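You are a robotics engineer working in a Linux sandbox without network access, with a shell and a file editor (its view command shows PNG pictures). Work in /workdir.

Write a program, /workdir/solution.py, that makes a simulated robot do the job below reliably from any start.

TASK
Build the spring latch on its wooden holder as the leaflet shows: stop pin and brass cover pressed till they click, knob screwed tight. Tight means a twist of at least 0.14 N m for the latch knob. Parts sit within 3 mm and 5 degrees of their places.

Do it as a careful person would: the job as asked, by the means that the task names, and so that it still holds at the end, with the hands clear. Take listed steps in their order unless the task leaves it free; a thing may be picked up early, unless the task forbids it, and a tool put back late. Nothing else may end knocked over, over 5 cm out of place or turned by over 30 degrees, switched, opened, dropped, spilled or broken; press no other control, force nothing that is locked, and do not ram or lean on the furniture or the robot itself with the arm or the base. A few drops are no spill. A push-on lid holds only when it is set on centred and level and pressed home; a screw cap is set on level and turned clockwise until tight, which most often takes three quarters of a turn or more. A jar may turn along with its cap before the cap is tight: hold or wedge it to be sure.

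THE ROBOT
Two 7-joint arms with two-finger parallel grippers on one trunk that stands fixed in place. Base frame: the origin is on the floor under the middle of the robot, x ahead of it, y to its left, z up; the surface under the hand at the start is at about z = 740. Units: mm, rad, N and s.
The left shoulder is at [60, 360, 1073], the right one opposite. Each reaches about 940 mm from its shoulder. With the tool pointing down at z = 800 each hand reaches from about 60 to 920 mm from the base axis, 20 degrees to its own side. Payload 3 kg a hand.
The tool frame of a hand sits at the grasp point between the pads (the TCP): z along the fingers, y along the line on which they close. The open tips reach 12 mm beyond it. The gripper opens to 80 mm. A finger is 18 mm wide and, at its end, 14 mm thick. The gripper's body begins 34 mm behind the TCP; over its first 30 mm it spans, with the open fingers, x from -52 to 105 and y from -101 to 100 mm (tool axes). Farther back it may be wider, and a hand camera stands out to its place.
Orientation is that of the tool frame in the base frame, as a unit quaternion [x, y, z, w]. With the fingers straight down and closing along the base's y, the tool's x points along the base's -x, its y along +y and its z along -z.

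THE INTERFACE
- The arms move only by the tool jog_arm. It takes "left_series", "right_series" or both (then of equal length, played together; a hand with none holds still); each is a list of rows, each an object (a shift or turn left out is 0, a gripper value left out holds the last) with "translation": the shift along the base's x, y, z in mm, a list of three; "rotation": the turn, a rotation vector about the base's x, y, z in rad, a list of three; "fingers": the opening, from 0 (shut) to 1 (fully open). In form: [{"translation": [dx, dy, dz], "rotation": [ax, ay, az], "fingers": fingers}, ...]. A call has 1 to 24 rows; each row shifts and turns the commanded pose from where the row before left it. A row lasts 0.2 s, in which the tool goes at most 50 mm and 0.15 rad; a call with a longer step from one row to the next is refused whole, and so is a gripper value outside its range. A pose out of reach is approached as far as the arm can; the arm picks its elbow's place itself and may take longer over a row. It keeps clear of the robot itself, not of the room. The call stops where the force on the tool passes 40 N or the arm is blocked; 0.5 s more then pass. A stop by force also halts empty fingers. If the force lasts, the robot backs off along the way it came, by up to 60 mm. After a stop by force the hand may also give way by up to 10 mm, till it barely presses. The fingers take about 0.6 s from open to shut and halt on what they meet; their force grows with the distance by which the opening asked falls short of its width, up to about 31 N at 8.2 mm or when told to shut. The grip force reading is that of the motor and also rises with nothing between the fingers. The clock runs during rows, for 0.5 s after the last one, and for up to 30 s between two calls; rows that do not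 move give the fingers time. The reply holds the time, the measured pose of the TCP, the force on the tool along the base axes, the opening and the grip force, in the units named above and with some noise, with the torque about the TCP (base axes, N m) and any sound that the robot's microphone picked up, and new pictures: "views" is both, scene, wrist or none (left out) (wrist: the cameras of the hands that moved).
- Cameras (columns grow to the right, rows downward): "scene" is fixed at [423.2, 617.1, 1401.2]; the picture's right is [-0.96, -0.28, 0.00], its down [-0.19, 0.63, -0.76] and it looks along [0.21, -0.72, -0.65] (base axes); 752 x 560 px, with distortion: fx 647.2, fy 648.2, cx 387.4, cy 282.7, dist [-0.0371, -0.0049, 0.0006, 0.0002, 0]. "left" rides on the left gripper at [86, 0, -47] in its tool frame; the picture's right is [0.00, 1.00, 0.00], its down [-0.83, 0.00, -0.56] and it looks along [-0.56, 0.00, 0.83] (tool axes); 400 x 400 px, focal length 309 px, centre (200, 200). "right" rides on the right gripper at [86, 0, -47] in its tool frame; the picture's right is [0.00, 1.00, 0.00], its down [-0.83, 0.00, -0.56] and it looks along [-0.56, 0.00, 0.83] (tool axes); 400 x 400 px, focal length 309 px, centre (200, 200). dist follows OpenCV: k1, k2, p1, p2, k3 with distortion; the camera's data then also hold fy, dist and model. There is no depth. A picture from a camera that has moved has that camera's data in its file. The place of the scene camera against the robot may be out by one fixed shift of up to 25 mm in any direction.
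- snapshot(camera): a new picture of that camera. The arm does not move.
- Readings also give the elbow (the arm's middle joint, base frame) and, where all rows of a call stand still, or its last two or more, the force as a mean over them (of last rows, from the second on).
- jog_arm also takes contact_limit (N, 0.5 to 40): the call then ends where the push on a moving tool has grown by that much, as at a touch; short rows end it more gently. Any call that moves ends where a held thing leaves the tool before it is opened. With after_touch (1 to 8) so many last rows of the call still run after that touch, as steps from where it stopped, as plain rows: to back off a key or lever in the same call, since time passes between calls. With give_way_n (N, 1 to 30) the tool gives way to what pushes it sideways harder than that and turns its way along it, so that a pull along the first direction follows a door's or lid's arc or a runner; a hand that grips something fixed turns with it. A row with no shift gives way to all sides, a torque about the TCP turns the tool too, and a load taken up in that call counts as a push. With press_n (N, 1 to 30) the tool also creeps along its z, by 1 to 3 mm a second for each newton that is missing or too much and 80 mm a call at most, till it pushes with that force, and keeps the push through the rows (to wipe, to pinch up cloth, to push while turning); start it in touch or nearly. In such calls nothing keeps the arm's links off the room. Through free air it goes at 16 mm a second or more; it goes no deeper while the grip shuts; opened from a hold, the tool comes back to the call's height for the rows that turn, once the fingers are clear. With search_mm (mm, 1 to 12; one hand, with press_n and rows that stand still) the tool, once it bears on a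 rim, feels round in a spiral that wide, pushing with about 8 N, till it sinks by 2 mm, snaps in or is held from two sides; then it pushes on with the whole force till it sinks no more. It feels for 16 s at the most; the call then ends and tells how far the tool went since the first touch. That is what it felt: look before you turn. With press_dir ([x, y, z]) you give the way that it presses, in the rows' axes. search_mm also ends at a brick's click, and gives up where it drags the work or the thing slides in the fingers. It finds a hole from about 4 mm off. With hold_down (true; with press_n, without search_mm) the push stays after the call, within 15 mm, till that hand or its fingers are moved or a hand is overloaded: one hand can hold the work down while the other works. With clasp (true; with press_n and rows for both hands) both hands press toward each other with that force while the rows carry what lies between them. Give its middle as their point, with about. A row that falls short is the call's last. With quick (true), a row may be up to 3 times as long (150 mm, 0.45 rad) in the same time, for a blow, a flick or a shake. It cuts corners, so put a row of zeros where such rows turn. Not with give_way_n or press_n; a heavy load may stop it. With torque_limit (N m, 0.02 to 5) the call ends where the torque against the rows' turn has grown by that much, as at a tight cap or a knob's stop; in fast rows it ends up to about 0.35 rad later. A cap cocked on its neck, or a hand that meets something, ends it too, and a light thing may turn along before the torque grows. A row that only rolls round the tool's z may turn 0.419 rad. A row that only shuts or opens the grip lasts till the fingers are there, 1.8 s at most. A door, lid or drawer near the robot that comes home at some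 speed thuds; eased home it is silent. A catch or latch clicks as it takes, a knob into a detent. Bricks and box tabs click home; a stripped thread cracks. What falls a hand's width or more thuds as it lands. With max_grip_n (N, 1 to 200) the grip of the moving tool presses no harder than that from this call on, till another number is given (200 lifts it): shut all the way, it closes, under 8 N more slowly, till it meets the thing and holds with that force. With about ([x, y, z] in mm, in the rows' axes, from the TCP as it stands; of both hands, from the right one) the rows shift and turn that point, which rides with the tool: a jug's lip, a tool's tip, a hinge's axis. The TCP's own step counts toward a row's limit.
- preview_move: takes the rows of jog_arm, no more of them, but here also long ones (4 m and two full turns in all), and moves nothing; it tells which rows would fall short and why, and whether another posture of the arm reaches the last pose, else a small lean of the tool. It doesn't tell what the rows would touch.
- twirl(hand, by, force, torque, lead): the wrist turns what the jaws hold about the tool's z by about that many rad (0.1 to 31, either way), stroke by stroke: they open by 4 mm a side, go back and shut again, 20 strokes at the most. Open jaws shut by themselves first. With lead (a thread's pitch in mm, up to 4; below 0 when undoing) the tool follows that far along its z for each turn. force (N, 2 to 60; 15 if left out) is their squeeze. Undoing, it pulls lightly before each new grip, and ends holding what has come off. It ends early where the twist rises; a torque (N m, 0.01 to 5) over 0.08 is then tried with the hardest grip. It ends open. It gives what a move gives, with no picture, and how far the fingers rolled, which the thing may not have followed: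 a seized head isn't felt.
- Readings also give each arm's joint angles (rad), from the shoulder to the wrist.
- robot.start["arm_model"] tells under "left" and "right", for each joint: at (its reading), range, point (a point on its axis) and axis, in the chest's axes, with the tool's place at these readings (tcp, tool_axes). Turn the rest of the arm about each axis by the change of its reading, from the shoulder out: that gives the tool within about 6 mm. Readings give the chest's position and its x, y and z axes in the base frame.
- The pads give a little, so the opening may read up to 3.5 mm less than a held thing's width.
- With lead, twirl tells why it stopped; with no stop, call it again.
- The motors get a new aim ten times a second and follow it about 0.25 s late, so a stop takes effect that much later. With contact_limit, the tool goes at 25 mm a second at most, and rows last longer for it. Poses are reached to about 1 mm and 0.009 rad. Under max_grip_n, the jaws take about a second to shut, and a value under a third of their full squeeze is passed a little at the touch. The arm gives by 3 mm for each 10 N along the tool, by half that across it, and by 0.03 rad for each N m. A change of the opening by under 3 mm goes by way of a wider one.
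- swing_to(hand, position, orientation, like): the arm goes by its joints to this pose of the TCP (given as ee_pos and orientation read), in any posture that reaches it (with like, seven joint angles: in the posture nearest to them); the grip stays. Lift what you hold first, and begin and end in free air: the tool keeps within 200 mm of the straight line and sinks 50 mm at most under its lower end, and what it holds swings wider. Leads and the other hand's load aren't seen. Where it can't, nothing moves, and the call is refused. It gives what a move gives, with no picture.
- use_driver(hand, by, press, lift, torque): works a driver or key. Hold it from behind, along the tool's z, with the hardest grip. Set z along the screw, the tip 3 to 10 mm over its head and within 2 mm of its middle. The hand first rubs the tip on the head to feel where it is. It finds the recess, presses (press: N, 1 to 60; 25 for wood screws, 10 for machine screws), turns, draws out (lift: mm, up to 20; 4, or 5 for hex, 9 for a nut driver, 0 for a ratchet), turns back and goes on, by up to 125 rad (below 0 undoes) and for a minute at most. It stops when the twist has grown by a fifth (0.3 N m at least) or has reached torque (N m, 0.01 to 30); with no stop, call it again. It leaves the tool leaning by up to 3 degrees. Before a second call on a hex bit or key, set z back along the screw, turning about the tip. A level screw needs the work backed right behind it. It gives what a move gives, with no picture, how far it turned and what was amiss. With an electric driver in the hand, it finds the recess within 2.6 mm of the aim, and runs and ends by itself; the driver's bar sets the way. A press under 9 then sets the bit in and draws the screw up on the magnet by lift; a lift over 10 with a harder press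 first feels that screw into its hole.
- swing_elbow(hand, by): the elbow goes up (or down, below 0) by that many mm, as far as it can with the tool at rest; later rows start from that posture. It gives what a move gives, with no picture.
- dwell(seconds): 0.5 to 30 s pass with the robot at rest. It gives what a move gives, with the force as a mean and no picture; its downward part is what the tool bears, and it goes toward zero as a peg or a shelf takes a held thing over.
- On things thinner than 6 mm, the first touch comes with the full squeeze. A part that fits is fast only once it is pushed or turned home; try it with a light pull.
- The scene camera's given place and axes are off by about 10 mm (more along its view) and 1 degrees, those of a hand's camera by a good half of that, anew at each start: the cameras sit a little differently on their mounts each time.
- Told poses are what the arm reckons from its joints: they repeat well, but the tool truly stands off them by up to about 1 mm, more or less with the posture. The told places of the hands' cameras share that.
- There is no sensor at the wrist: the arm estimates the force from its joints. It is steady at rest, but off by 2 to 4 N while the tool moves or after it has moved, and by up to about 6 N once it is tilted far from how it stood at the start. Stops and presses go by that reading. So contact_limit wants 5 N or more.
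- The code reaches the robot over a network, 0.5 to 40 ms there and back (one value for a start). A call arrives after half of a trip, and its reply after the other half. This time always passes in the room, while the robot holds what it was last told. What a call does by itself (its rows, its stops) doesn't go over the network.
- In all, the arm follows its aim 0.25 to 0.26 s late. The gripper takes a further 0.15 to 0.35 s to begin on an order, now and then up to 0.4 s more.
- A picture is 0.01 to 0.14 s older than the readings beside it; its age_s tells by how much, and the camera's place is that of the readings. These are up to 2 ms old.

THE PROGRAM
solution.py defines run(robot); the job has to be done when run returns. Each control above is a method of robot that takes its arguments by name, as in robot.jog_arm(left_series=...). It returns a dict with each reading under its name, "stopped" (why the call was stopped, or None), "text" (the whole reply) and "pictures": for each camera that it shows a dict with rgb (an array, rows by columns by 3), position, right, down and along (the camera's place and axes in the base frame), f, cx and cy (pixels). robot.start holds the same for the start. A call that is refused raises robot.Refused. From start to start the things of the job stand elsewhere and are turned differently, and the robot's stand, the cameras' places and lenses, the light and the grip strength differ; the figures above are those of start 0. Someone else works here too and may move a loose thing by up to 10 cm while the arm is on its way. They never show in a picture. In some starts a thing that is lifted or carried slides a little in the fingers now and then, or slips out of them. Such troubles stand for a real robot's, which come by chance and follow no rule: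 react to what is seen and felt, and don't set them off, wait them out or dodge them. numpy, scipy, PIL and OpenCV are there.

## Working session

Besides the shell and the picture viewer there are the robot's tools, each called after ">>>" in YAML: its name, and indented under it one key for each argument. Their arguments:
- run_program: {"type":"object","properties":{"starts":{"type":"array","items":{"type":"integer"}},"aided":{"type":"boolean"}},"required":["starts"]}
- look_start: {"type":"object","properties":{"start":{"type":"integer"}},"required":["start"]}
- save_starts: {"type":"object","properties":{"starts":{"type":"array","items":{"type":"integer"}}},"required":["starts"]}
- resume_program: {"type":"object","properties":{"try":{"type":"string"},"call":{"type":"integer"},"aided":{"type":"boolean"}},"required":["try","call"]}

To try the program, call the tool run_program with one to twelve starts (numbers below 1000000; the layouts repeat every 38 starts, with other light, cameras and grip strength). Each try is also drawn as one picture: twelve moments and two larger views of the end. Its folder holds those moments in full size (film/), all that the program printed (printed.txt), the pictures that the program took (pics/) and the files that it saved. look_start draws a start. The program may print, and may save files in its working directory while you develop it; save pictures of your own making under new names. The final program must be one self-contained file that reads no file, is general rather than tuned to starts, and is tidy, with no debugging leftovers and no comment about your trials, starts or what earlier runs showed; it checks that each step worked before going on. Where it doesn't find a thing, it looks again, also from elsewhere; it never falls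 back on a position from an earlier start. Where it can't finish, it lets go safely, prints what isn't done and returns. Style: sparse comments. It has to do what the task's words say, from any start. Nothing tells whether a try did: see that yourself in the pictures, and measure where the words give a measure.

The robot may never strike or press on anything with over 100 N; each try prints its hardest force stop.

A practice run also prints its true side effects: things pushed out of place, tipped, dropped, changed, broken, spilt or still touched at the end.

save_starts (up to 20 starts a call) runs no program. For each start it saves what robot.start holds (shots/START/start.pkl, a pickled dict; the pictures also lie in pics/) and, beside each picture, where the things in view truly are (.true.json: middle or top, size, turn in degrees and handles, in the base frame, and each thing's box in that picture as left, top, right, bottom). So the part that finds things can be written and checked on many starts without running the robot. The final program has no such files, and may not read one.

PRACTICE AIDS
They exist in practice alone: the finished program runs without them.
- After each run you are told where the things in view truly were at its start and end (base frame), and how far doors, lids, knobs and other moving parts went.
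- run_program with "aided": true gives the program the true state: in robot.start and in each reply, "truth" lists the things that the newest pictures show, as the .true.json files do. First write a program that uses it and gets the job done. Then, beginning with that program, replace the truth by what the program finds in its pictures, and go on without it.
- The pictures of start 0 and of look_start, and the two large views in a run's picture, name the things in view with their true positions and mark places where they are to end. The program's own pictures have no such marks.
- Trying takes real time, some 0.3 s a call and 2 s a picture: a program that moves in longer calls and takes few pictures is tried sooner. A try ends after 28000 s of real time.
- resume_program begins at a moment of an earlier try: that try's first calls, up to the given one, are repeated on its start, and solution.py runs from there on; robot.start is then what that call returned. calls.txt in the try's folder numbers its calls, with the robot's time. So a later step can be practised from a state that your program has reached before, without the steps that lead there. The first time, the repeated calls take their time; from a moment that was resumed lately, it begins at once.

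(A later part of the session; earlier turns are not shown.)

View /workdir/dev/v.png

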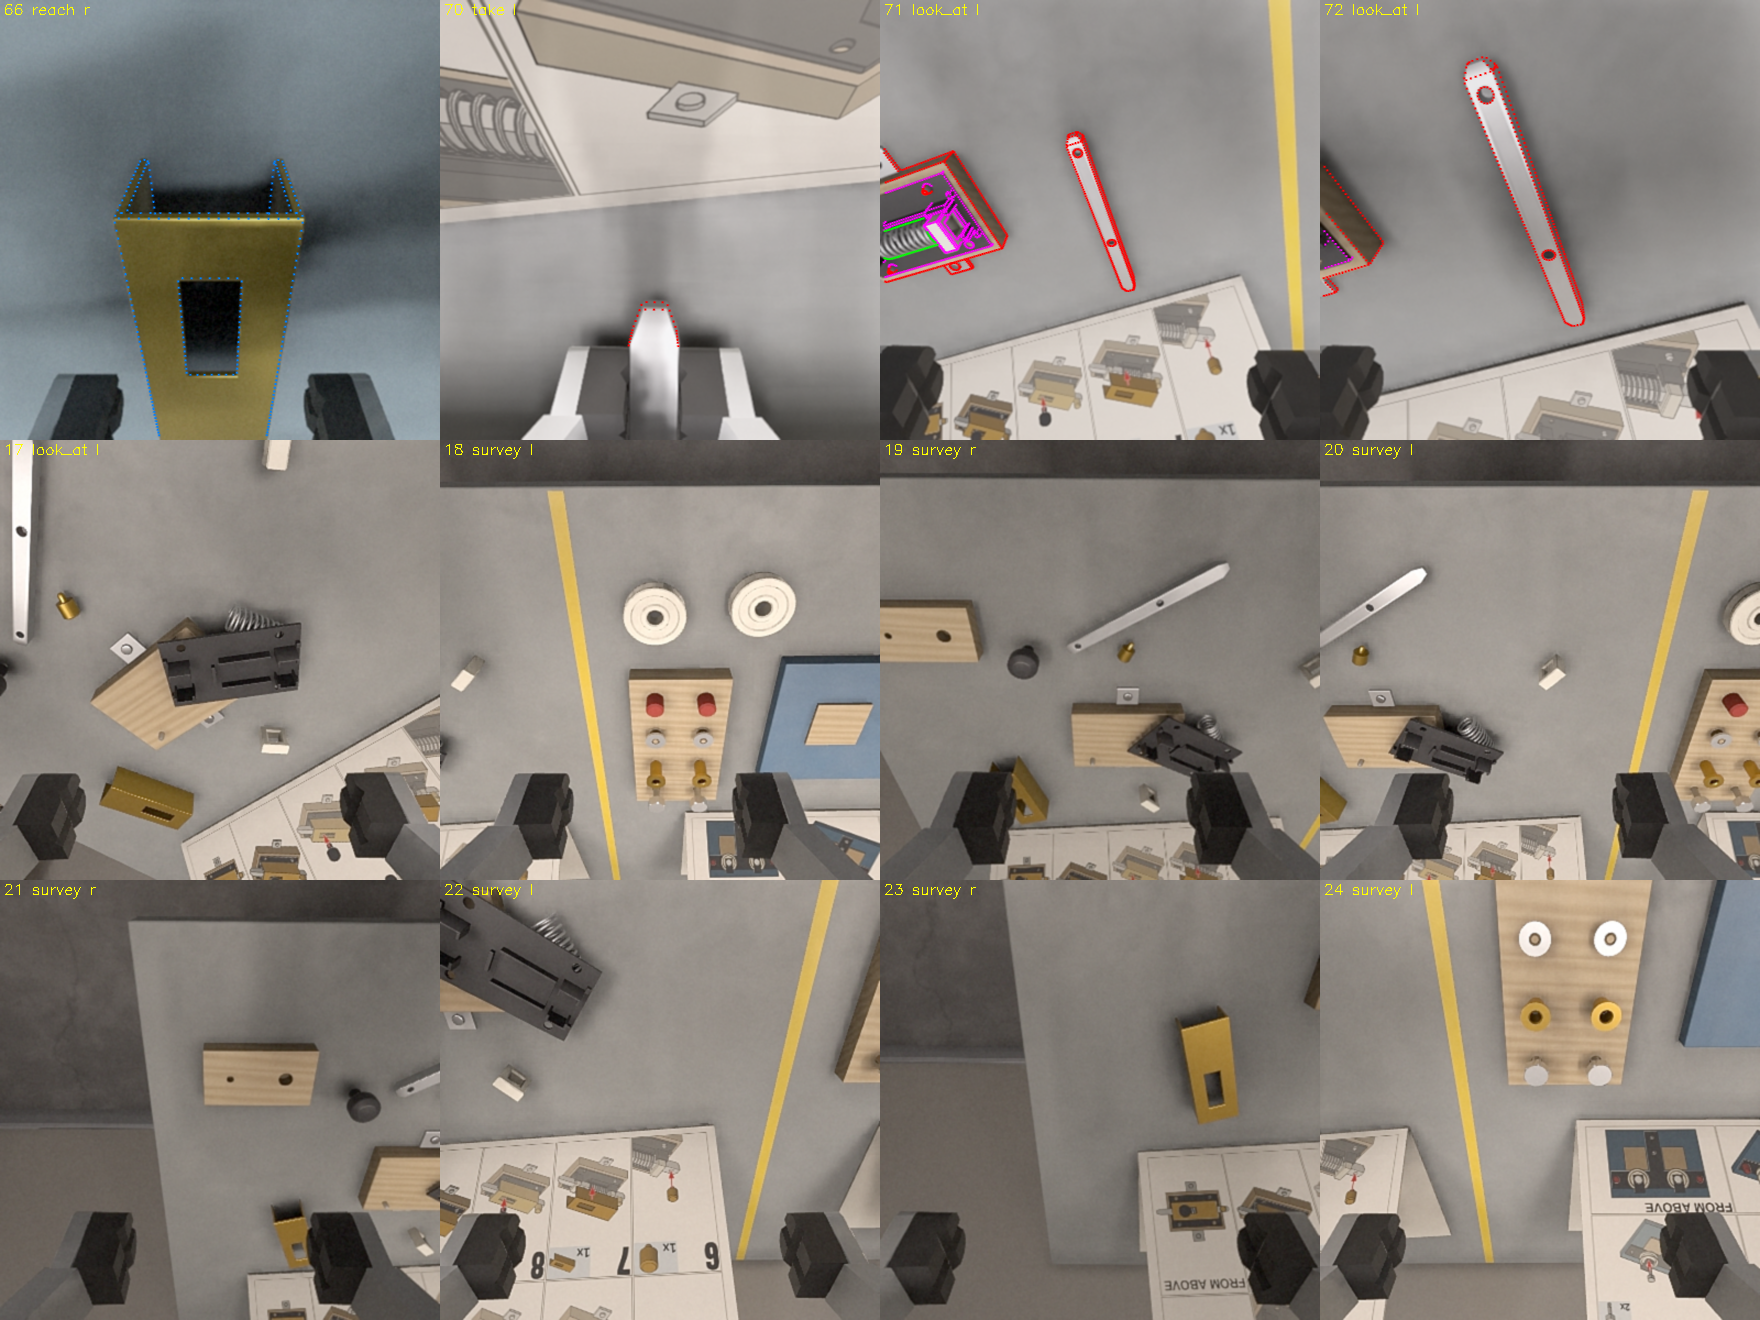

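```bash
cd /workdir && wc src/*.py && cat src/a_geom.py src/b_parts.py
```

```text
  172   878  7023 src/a_geom.py
  135  1067  7533 src/b_parts.py
  422  2866 22092 src/c_vision.py
  179   870  7470 src/d_arm.py
  177  1170  9303 src/e_plan.py
  159   938  8041 src/f_job.py
  473  2545 23421 src/g_job.py
 1717 10334 84883 total
import copy
import itertools
from collections import namedtuple
from contextlib import suppress
from functools import cached_property, lru_cache

import cv2
import numpy as np
from scipy.spatial.transform import Rotation

TABLE = 740.0
MIDDLE = (560, 0)
inv = np.linalg.inv
norm = np.linalg.norm


# ---------------------------------------------------------------- geometry

def move(x=0.0, y=0.0, z=0.0):
    T = np.eye(4)
    T[:3, 3] = x, y, z
    return T


def turn(x=0.0, y=0.0, z=0.0):
    """Turn by a rotation vector given in degrees."""
    T = np.eye(4)
    T[:3, :3] = cv2.Rodrigues(np.radians([x, y, z]))[0]
    return T


def nudge(d):
    return move(*d[:3]) @ turn(*d[3:6])


def about(point, T):
    return move(*point) @ T @ move(*-np.asarray(point, float))


def apply(T, P):
    return np.asarray(P, float) @ T[:3, :3].T + T[:3, 3]


def rotvec(T):
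    return np.degrees(Rotation.from_matrix(T[:3, :3]).as_rotvec())


def yaw_of(T):
    return np.degrees(np.arctan2(T[1, 0], T[0, 0]))


def wrap(angle):
    return (angle + 180) % 360 - 180


def unit(v):
    return v / (norm(v, axis=-1, keepdims=True) + 1e-12)


def mirrored(solids, xs=(1, -1), ys=(1, -1)):
    return [np.array(s) * (x, y, 1) for s in solids for x in xs for y in ys]


def box(x0, x1, y0, y1, z0, z1):
    return np.array([[(x0, y0, z), (x1, y0, z), (x1, y1, z), (x0, y1, z)] for z in (z0, z1)], float)


def level(x0, x1, y0, y1, z):
    return box(x0, x1, y0, y1, z, z)[0]


def square(x, y, z, mid=0.0):
    """A rectangle across the x axis, with half sides y and z, centred at height mid."""
    return np.array([(x, -y, mid - z), (x, y, mid - z), (x, y, mid + z), (x, -y, mid + z)], float)


def circle(r, z, x=0.0, y=0.0, n=24):
    a = np.arange(n) * 2 * np.pi / n
    return np.c_[x + r * np.cos(a), y + r * np.sin(a), np.full(n, float(z))]


def lathe(profile, x=0.0, y=0.0, n=24):
    return np.array([circle(r, z, x, y, n) for r, z in profile])


class Shape:
    """Convex solids, each a stack of rings, and marks: (ring, outward normal) drawn on a face."""

    def __init__(self, solids, marks=(), step=2.0, creases=True):
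        self.solids = [np.array(s, float) for s in solids]
        edges, planes, self.first = [], [], []
        for rings in self.solids:
            mid = rings.mean((0, 1))
            ahead = np.roll(rings, -1, 1)
            side = unit(np.cross(ahead[1:] - rings[:-1], rings[1:] - ahead[:-1]))
            side *= np.sign((side * (rings[1:] + ahead[:-1] - 2 * mid)).sum(-1, keepdims=True))
            caps = [unit(np.cross(r - r.mean(0), a - r.mean(0)).sum(0)) for r, a in zip(rings[[0, -1]], ahead[[0, -1]])]
            caps = [c * np.sign(c @ (r[0] - mid)) for c, r in zip(caps, rings[[0, -1]])]
            n = rings.shape[1]
            faces = np.concatenate([np.tile(caps[0], (1, n, 1)), side, np.tile(caps[1], (1, n, 1))])
            edges.append(np.stack([rings, ahead, faces[:-1], faces[1:]], 2).reshape(-1, 4, 3))
            edges.append(np.stack([rings[:-1], rings[1:], side, np.roll(side, 1, 1)], 2).reshape(-1, 4, 3))
            normals = np.vstack([side.reshape(-1, 3), caps])
            self.first.append(len(planes))
            planes.extend(np.c_[normals, -(rings.reshape(-1, 3) @ normals.T).max(0)])
        self.planes = np.array(planes)
        edges = np.concatenate(edges)
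        sharp = ((edges[:, 2] * edges[:, 3]).sum(1) < 0.9) & creases
        for ring, normal in marks:
            ring = np.array(ring, float)
            normal = np.tile(normal, (len(ring), 1))
            edges = np.concatenate([edges, np.stack([ring, np.roll(ring, -1, 0), normal, normal], 1)])
        is_mark = np.arange(len(edges)) >= len(sharp)
        sharp = np.r_[sharp, np.ones(len(edges) - len(sharp), bool)]
        length = norm(edges[:, 1] - edges[:, 0], axis=1)
        count = np.maximum(1, np.round(length / step)).astype(int)
        index = np.repeat(np.arange(len(edges)), count)
        part = np.concatenate([(np.arange(c) + 0.5) / c for c in count])
        a, b, self.n1, self.n2 = edges[index].transpose(1, 0, 2)
        self.points, self.tangents = a + (b - a) * part[:, None], unit(b - a)
        self.sharp, self.is_mark, self.length = sharp[index], is_mark[index], (length / count)[index]
        self.corners = np.vstack([s.reshape(-1, 3) for s in self.solids])
        self.centre = (self.corners.min(0) + self.corners.max(0)) / 2
        self.radius = norm(self.corners - self.centre, axis=1).max()

    def hides(self, P, eye, grow=-0.05):
        """Which of the points P are hidden from eye by this shape (all in its own frame)."""
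        at = P @ self.planes[:, :3].T + self.planes[:, 3] - grow
        rate = (eye - P) @ self.planes[:, :3].T
        t = -at / np.where(np.abs(rate) < 1e-9, 1e-9, rate)
        enter = np.maximum.reduceat(np.where(rate <= -1e-9, t, 0), self.first, 1)
        leave = np.minimum.reduceat(np.where(rate > -1e-9, t, 1), self.first, 1)
        return (np.maximum(enter, 0) < np.minimum(leave, 1)).any(1)

    def distance(self, P):
        """A lower bound of the distance from the points P to the shape; below 0 inside."""
        return np.maximum.reduceat(P @ self.planes[:, :3].T + self.planes[:, 3], self.first, 1).min(1)

    def seen(self, eye):
        """The edge points that show from eye, and which of them lie on an outline."""
        ray = unit(eye - self.points)
        f1, f2 = (ray * self.n1).sum(1), (ray * self.n2).sum(1)
        outline = (f1 > 0) != (f2 > 0)
        index = np.flatnonzero(outline | (self.sharp & (np.minimum(f1, f2) > 0.1)))
        lifted = self.points[index] + 0.15 * unit(self.n1[index] + self.n2[index])
        index = index[~self.hides(lifted, eye)]
        return index, outline[index]

    @lru_cache(maxsize=None)
    def template(self, azimuth, elevation):
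        """Points on edges, their tangents, points inside and points just outside, seen from that direction."""
        ray = apply(turn(z=azimuth) @ turn(y=-elevation), (1, 0, 0))
        eye = self.centre + 300 * ray
        index, outline = self.seen(eye)
        out = self.n1[index] + self.n2[index]
        out = unit(out - np.outer(out @ ray, ray))
        weight = self.length[index] * norm(np.cross(self.tangents[index], ray), axis=1) * np.where(outline, 1, 0.5)

        def spread(points, weights, n):
            total = np.cumsum(weights + 1e-9)
            return points[np.searchsorted(total, (np.arange(n) + 0.5) / n * total[-1])]

        def covered(points):
            return self.hides(2 * points - eye, eye)

        points = self.points[index]
        inside = points + (self.centre - points) * (np.arange(len(index)) % 4 / 5)[:, None] - 2 * out
        outside = points + 4.5 * out
        chosen = spread(index, weight, 60)
        return np.vstack([self.points[chosen], self.points[chosen] + self.tangents[chosen],
                          spread(inside, weight * covered(inside), 30),
                          spread(outside, weight * ~covered(outside), 30)]).astype(np.float32)


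# ---------------------------------------------------------------- the things

UP = (0, 0, 1)
DOWN = turn(y=180)
ALONG_X = turn(y=90)
FLIP = turn(z=180)


class Kind:
    """A sort of thing: its shape, what it is made of, its turns onto itself and the ways it can lie."""

    def __init__(self, name, shape, material, twins=(np.eye(4),), rests=()):
        self.name, self.shape, self.material, self.twins = name, shape, material, list(twins)
        self.rests, self.grips, self.pinches = [self.resting(R) for R in (np.eye(4), *rests)], [], []
        self.screen = shape

    def resting(self, R):
        corners = apply(R, self.shape.corners)
        return move(*-apply(R, self.shape.centre)[:2], -corners[:, 2].min()) @ R

    def yaws(self, rest, step):
        period = next((a for a in (15, 90, 180) if self.alike(rest, turn(z=a) @ rest)), 360)
        return np.arange(0, period, step)

    def alike(self, a, b, degrees=1.0):
        return any(norm(rotvec(inv(a @ twin) @ b)) < degrees for twin in self.twins)

    def hold(self, spot, width, leans, across=0, cost=0.0, depths=(0, 4, 7.5), lifts=True):
        """Adds grips (cost, tool in the thing's frame, width) on a spot, closing along y turned by across degrees."""
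        sides = (0,) if self.alike(np.eye(4), FLIP) else (0, 180)
        for side, lean, depth, edge in itertools.product(sides, leans, depths, (0, 4.5, -4.5)):
            tool = move(*spot) @ turn(z=across + side) @ DOWN @ turn(y=lean) @ move(edge, 0, -depth)
            (self.grips if lifts else self.pinches).append((cost + 0.1 * depth + 0.1 * abs(edge), tool, width))


def both(*angles):
    return angles + tuple(-a for a in angles)


def round_about(axis):
    return [turn(**{axis: angle}) for angle in range(0, 360, 15)]


def post_rings():
    return [level(33.7, 50.3, 13.5, y, z) for y, z in ((16.4, 3), (16.4, 15.1), (14.5, 18.8))]


HOLDER = Kind("wooden holder", Shape(
    [box(-59.6, 59.6, -41.9, 41.9, 0, 18.2)]
    + [lathe([(3, 18.2), (3, 23), (1.5, 27.3)], s * 38, s * 28, 16) for s in (1, -1)]
    + mirrored([box(-11.5, 11.5, 41.9, 63.6, 0, 3), lathe([(4.5, 3), (4.5, 5.9)], 0, 54.2, 16)], xs=(1,))), "wood",
    [np.eye(4), FLIP])
PLATE = Kind("plate", Shape(
    [box(-55, 55, -35, 35, 0, 3), box(-29.7, 11, -11.9, 11.9, 3, 4.7), box(14.7, 17.3, -7.9, 7.9, 3, 7.5)]
    + mirrored([box(-29.7, 11, 11.9, 14.1, 3, 10.8)], xs=(1,))
    + mirrored([post_rings(), box(33.7, 35.55, 9.1, 13.5, 3, 18.8), box(48.5, 50.3, 9.1, 13.5, 3, 18.8),
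                box(50.8, 53.9, 16.5, 20.9, 3, 7.9)]),
    [(circle(3.65, 3, x, y, 16), UP) for x in (38, -38) for y in (28, -28)]), "dark")
GUIDE = Kind("guide", Shape(
    [[square(-6, 12.1, 12.1), square(-5, 13, 13), square(5, 13, 13), square(6, 12.1, 12.1)]],
    [(square(s * 6, 8.1, 8.1), (s, 0, 0)) for s in (1, -1)], step=1.5), "nylon",
    [turn(x=a) @ F for a in (0, 90, 180, 270) for F in (np.eye(4), FLIP)], [ALONG_X])
SPRING = Kind("spring", Shape([apply(ALONG_X, lathe([(11, -23), (11, 23)]))], step=1.5), "coils",
              [R @ F for R in round_about("x") for F in (np.eye(4), FLIP)], [ALONG_X])
BAR = Kind("bar", Shape(
    [[square(-80, 3.2, 3.2), square(-75.4, 6, 6), square(71.7, 6, 6), square(80, 3.2, 3.2)]],
    [(circle(r, 6 * s, x, 0, 16), (0, 0, s)) for x, r in ((-67.9, 3.2), (17.4, 3.45)) for s in (1, -1)]), "steel",
    [np.eye(4), turn(x=180)], [turn(x=90)])
PIN = Kind("stop pin", Shape([lathe([(6.9, 6.2), (6.9, 18.4), (5.4, 20)]), lathe([(1.7, 0), (2.55, 1.5), (2.55, 6.2)], n=16)],
                             step=1), "brass", round_about("z"), [ALONG_X, turn(y=180)])
COVER = Kind("cover", Shape(
    [box(-50, 50, -18.8, 18.8, 26, 28)] + mirrored([box(-50, 50, 16.8, 18.8, 0, 26)], xs=(1,)),
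    [(level(-4.2, 33.8, -7.2, 7.2, 28), UP)]), "brass", rests=[turn(x=90), turn(x=-90), turn(x=180)])
KNOB = Kind("knob", Shape([lathe([(5.9, 20.1), (13.8, 24.3), (13.8, 34.6), (9, 38.6), (0.5, 40)], n=32),
                           lathe([(5.9, 5.9), (5.9, 20.1)]), lathe([(0.5, 0), (2.7, 1.8), (2.7, 5.9)], n=16)],
                          step=1, creases=False), "dark", round_about("z"), [turn(y=66), ALONG_X, turn(y=178)])
BOARD = Kind("knob board", Shape([box(-50, 50, -28, 28, 0, 18)],
                                 [(circle(6.7, 18, -24.2), UP), (circle(3.45, 18, 26.1), UP)]), "wood")
LEAFLET = Kind("leaflet", Shape([[level(-210, 210, 0, 3, 0), level(-210, 210, 135, 138, 265)]], step=6), "paper")
NEIGHBOUR = Shape([box(330, 780, 45, 300, 0, 44), [level(770, 1000, 105, 300, 0), level(900, 1000, 105, 300, 265)]], step=10)
WORK_ROOM = Shape([box(-100, 100, -75, 75, 0, 60), box(0, 235, -35, 35, 0, 60)], step=10)
LEFT_SIDE = Shape([[level(-400, 15, -300, 300, 60), level(-400, 75, -300, 300, 400)]], step=30)
RIGHT_SIDE = Shape([box(0, 400, -300, 300, 60, 400)], step=30)
TUMBLERS = (PIN, KNOB)
STANDS = {KNOB: [move(26.1, 0, 12.1)], PIN: [move(0, y, 18) for y in (0, 14, -14)]}
BAR_PLACE, PIN_PLACE, KNOB_PLACE = move(5.2, 0, 16), move(-67.9, 0, -0.2), move(17.4, 0, 0.1)
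COVER.screen = Shape([box(-50, -4.2, -18.8, 18.8, 26, 28), box(33.8, 50, -18.8, 18.8, 26, 28)]
                     + mirrored([box(-50, 50, 7.2, 18.8, 26, 28), COVER.shape.solids[1]], xs=(1,)))

LEANS = (0,) + both(12, 22, 32)
STEEP = LEANS + both(40, 45, 51, 90)
ANY = STEEP + both(66, 78, 105, 120, 135, 143, 150, 165) + (180,)
SKEWS = [turn(x=x) @ turn(z=z) for x in (0, 8, -8, 16, -16) for z in (0, 15, -15, 30, -30)]
PLATE.hold((-2, 0, 8.3), 28.3, LEANS, depths=(7.5, 9))
for x in (42, -42):
    PLATE.hold((x, 0, 11), 32.6, LEANS, cost=4, depths=(4, 7.5))
    for y in (13, -13):
        PLATE.hold((x, y, 16), 16.6, LEANS, across=90, cost=2, depths=(7.5,), lifts=False)
for z, cost in ((8.5, 0), (11, 1.5), (13, 3)):
    GUIDE.hold((0, 0, z), 25.5, STEEP, cost=cost, depths=(7.5,))
    GUIDE.hold((0, 0, z), 11.7, STEEP, across=90, cost=cost + 0.6, depths=(7.5,))
SPRING.hold((0, 0, 0), 21.6, STEEP, depths=(8.5,))
for x in (12, -12):
    SPRING.hold((x, 0, 0), 21.6, LEANS, cost=2, depths=(8.5,))
SPRING.hold((0, 0, 0), 45.5, STEEP, across=90, cost=3, depths=(4, 7.5))
for x, cost in ((60, 0), (0, 1), (30, 1.5), (-30, 1.5), (-60, 2)):
    BAR.hold((x, 0, 0), 11.8, LEANS, cost=cost, depths=(7.5, 9))
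for x in (0, 18, -18, 36, -36):
    COVER.hold((x, 0, 20), 37.5, LEANS, cost=abs(x) / 18)
PIN.hold((0, 0, 13), 13.5, ANY)
PIN.hold((0, 0, 13.5), 13.5, LEANS[1:] + both(40, 43, 46, 90, 134, 140), cost=0.5, depths=(9,))
KNOB.hold((0, 0, 29.3), 27.6, ANY)


@lru_cache(maxsize=None)
def hand(width):
    """The room that the gripper takes up, in the tool frame."""
    w = width / 2
    finger = [box(-8.8, 8.8, w, w + 14.3, -6, 12.3),
              [level(-9, 9, w + a, w + b, z) for a, b, z in ((8, 15, -6), (12, 27, -21), (12, 27, -36))]]
    return Shape(mirrored(finger, xs=(1,)) + [box(-33, 33, -101, 101, -110, -35), box(-53, 0, -50, 50, -200, -43),
                                               box(0, 99, -45, 45, -120, -48), box(0, 53, -50, 50, -200, -120)], step=4)


@lru_cache(maxsize=None)
def fingers(width):
    """Both fingers in the tool frame."""
    def finger(near, far):
        return [level(-x, x, width / 2 + a, width / 2 + b, z) for x, a, b, z in zip((6.1, 8.8, 8.8), near, far, (11.7, 9, -5.7))]

    pad, back = finger((0, 0, 0), (9.3, 9.1, 8.1)), finger((9.3, 9.1, 8.1), (13.6, 13.8, 14.6))
    shank = [back[-1]] + [level(-8.8, 8.8, width / 2 + 15, width / 2 + 26, z) for z in (-20.8, -36)]
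    return Shape(mirrored([pad, back, shank[:2], shank[1:]], xs=(1,)), step=1.5)
```

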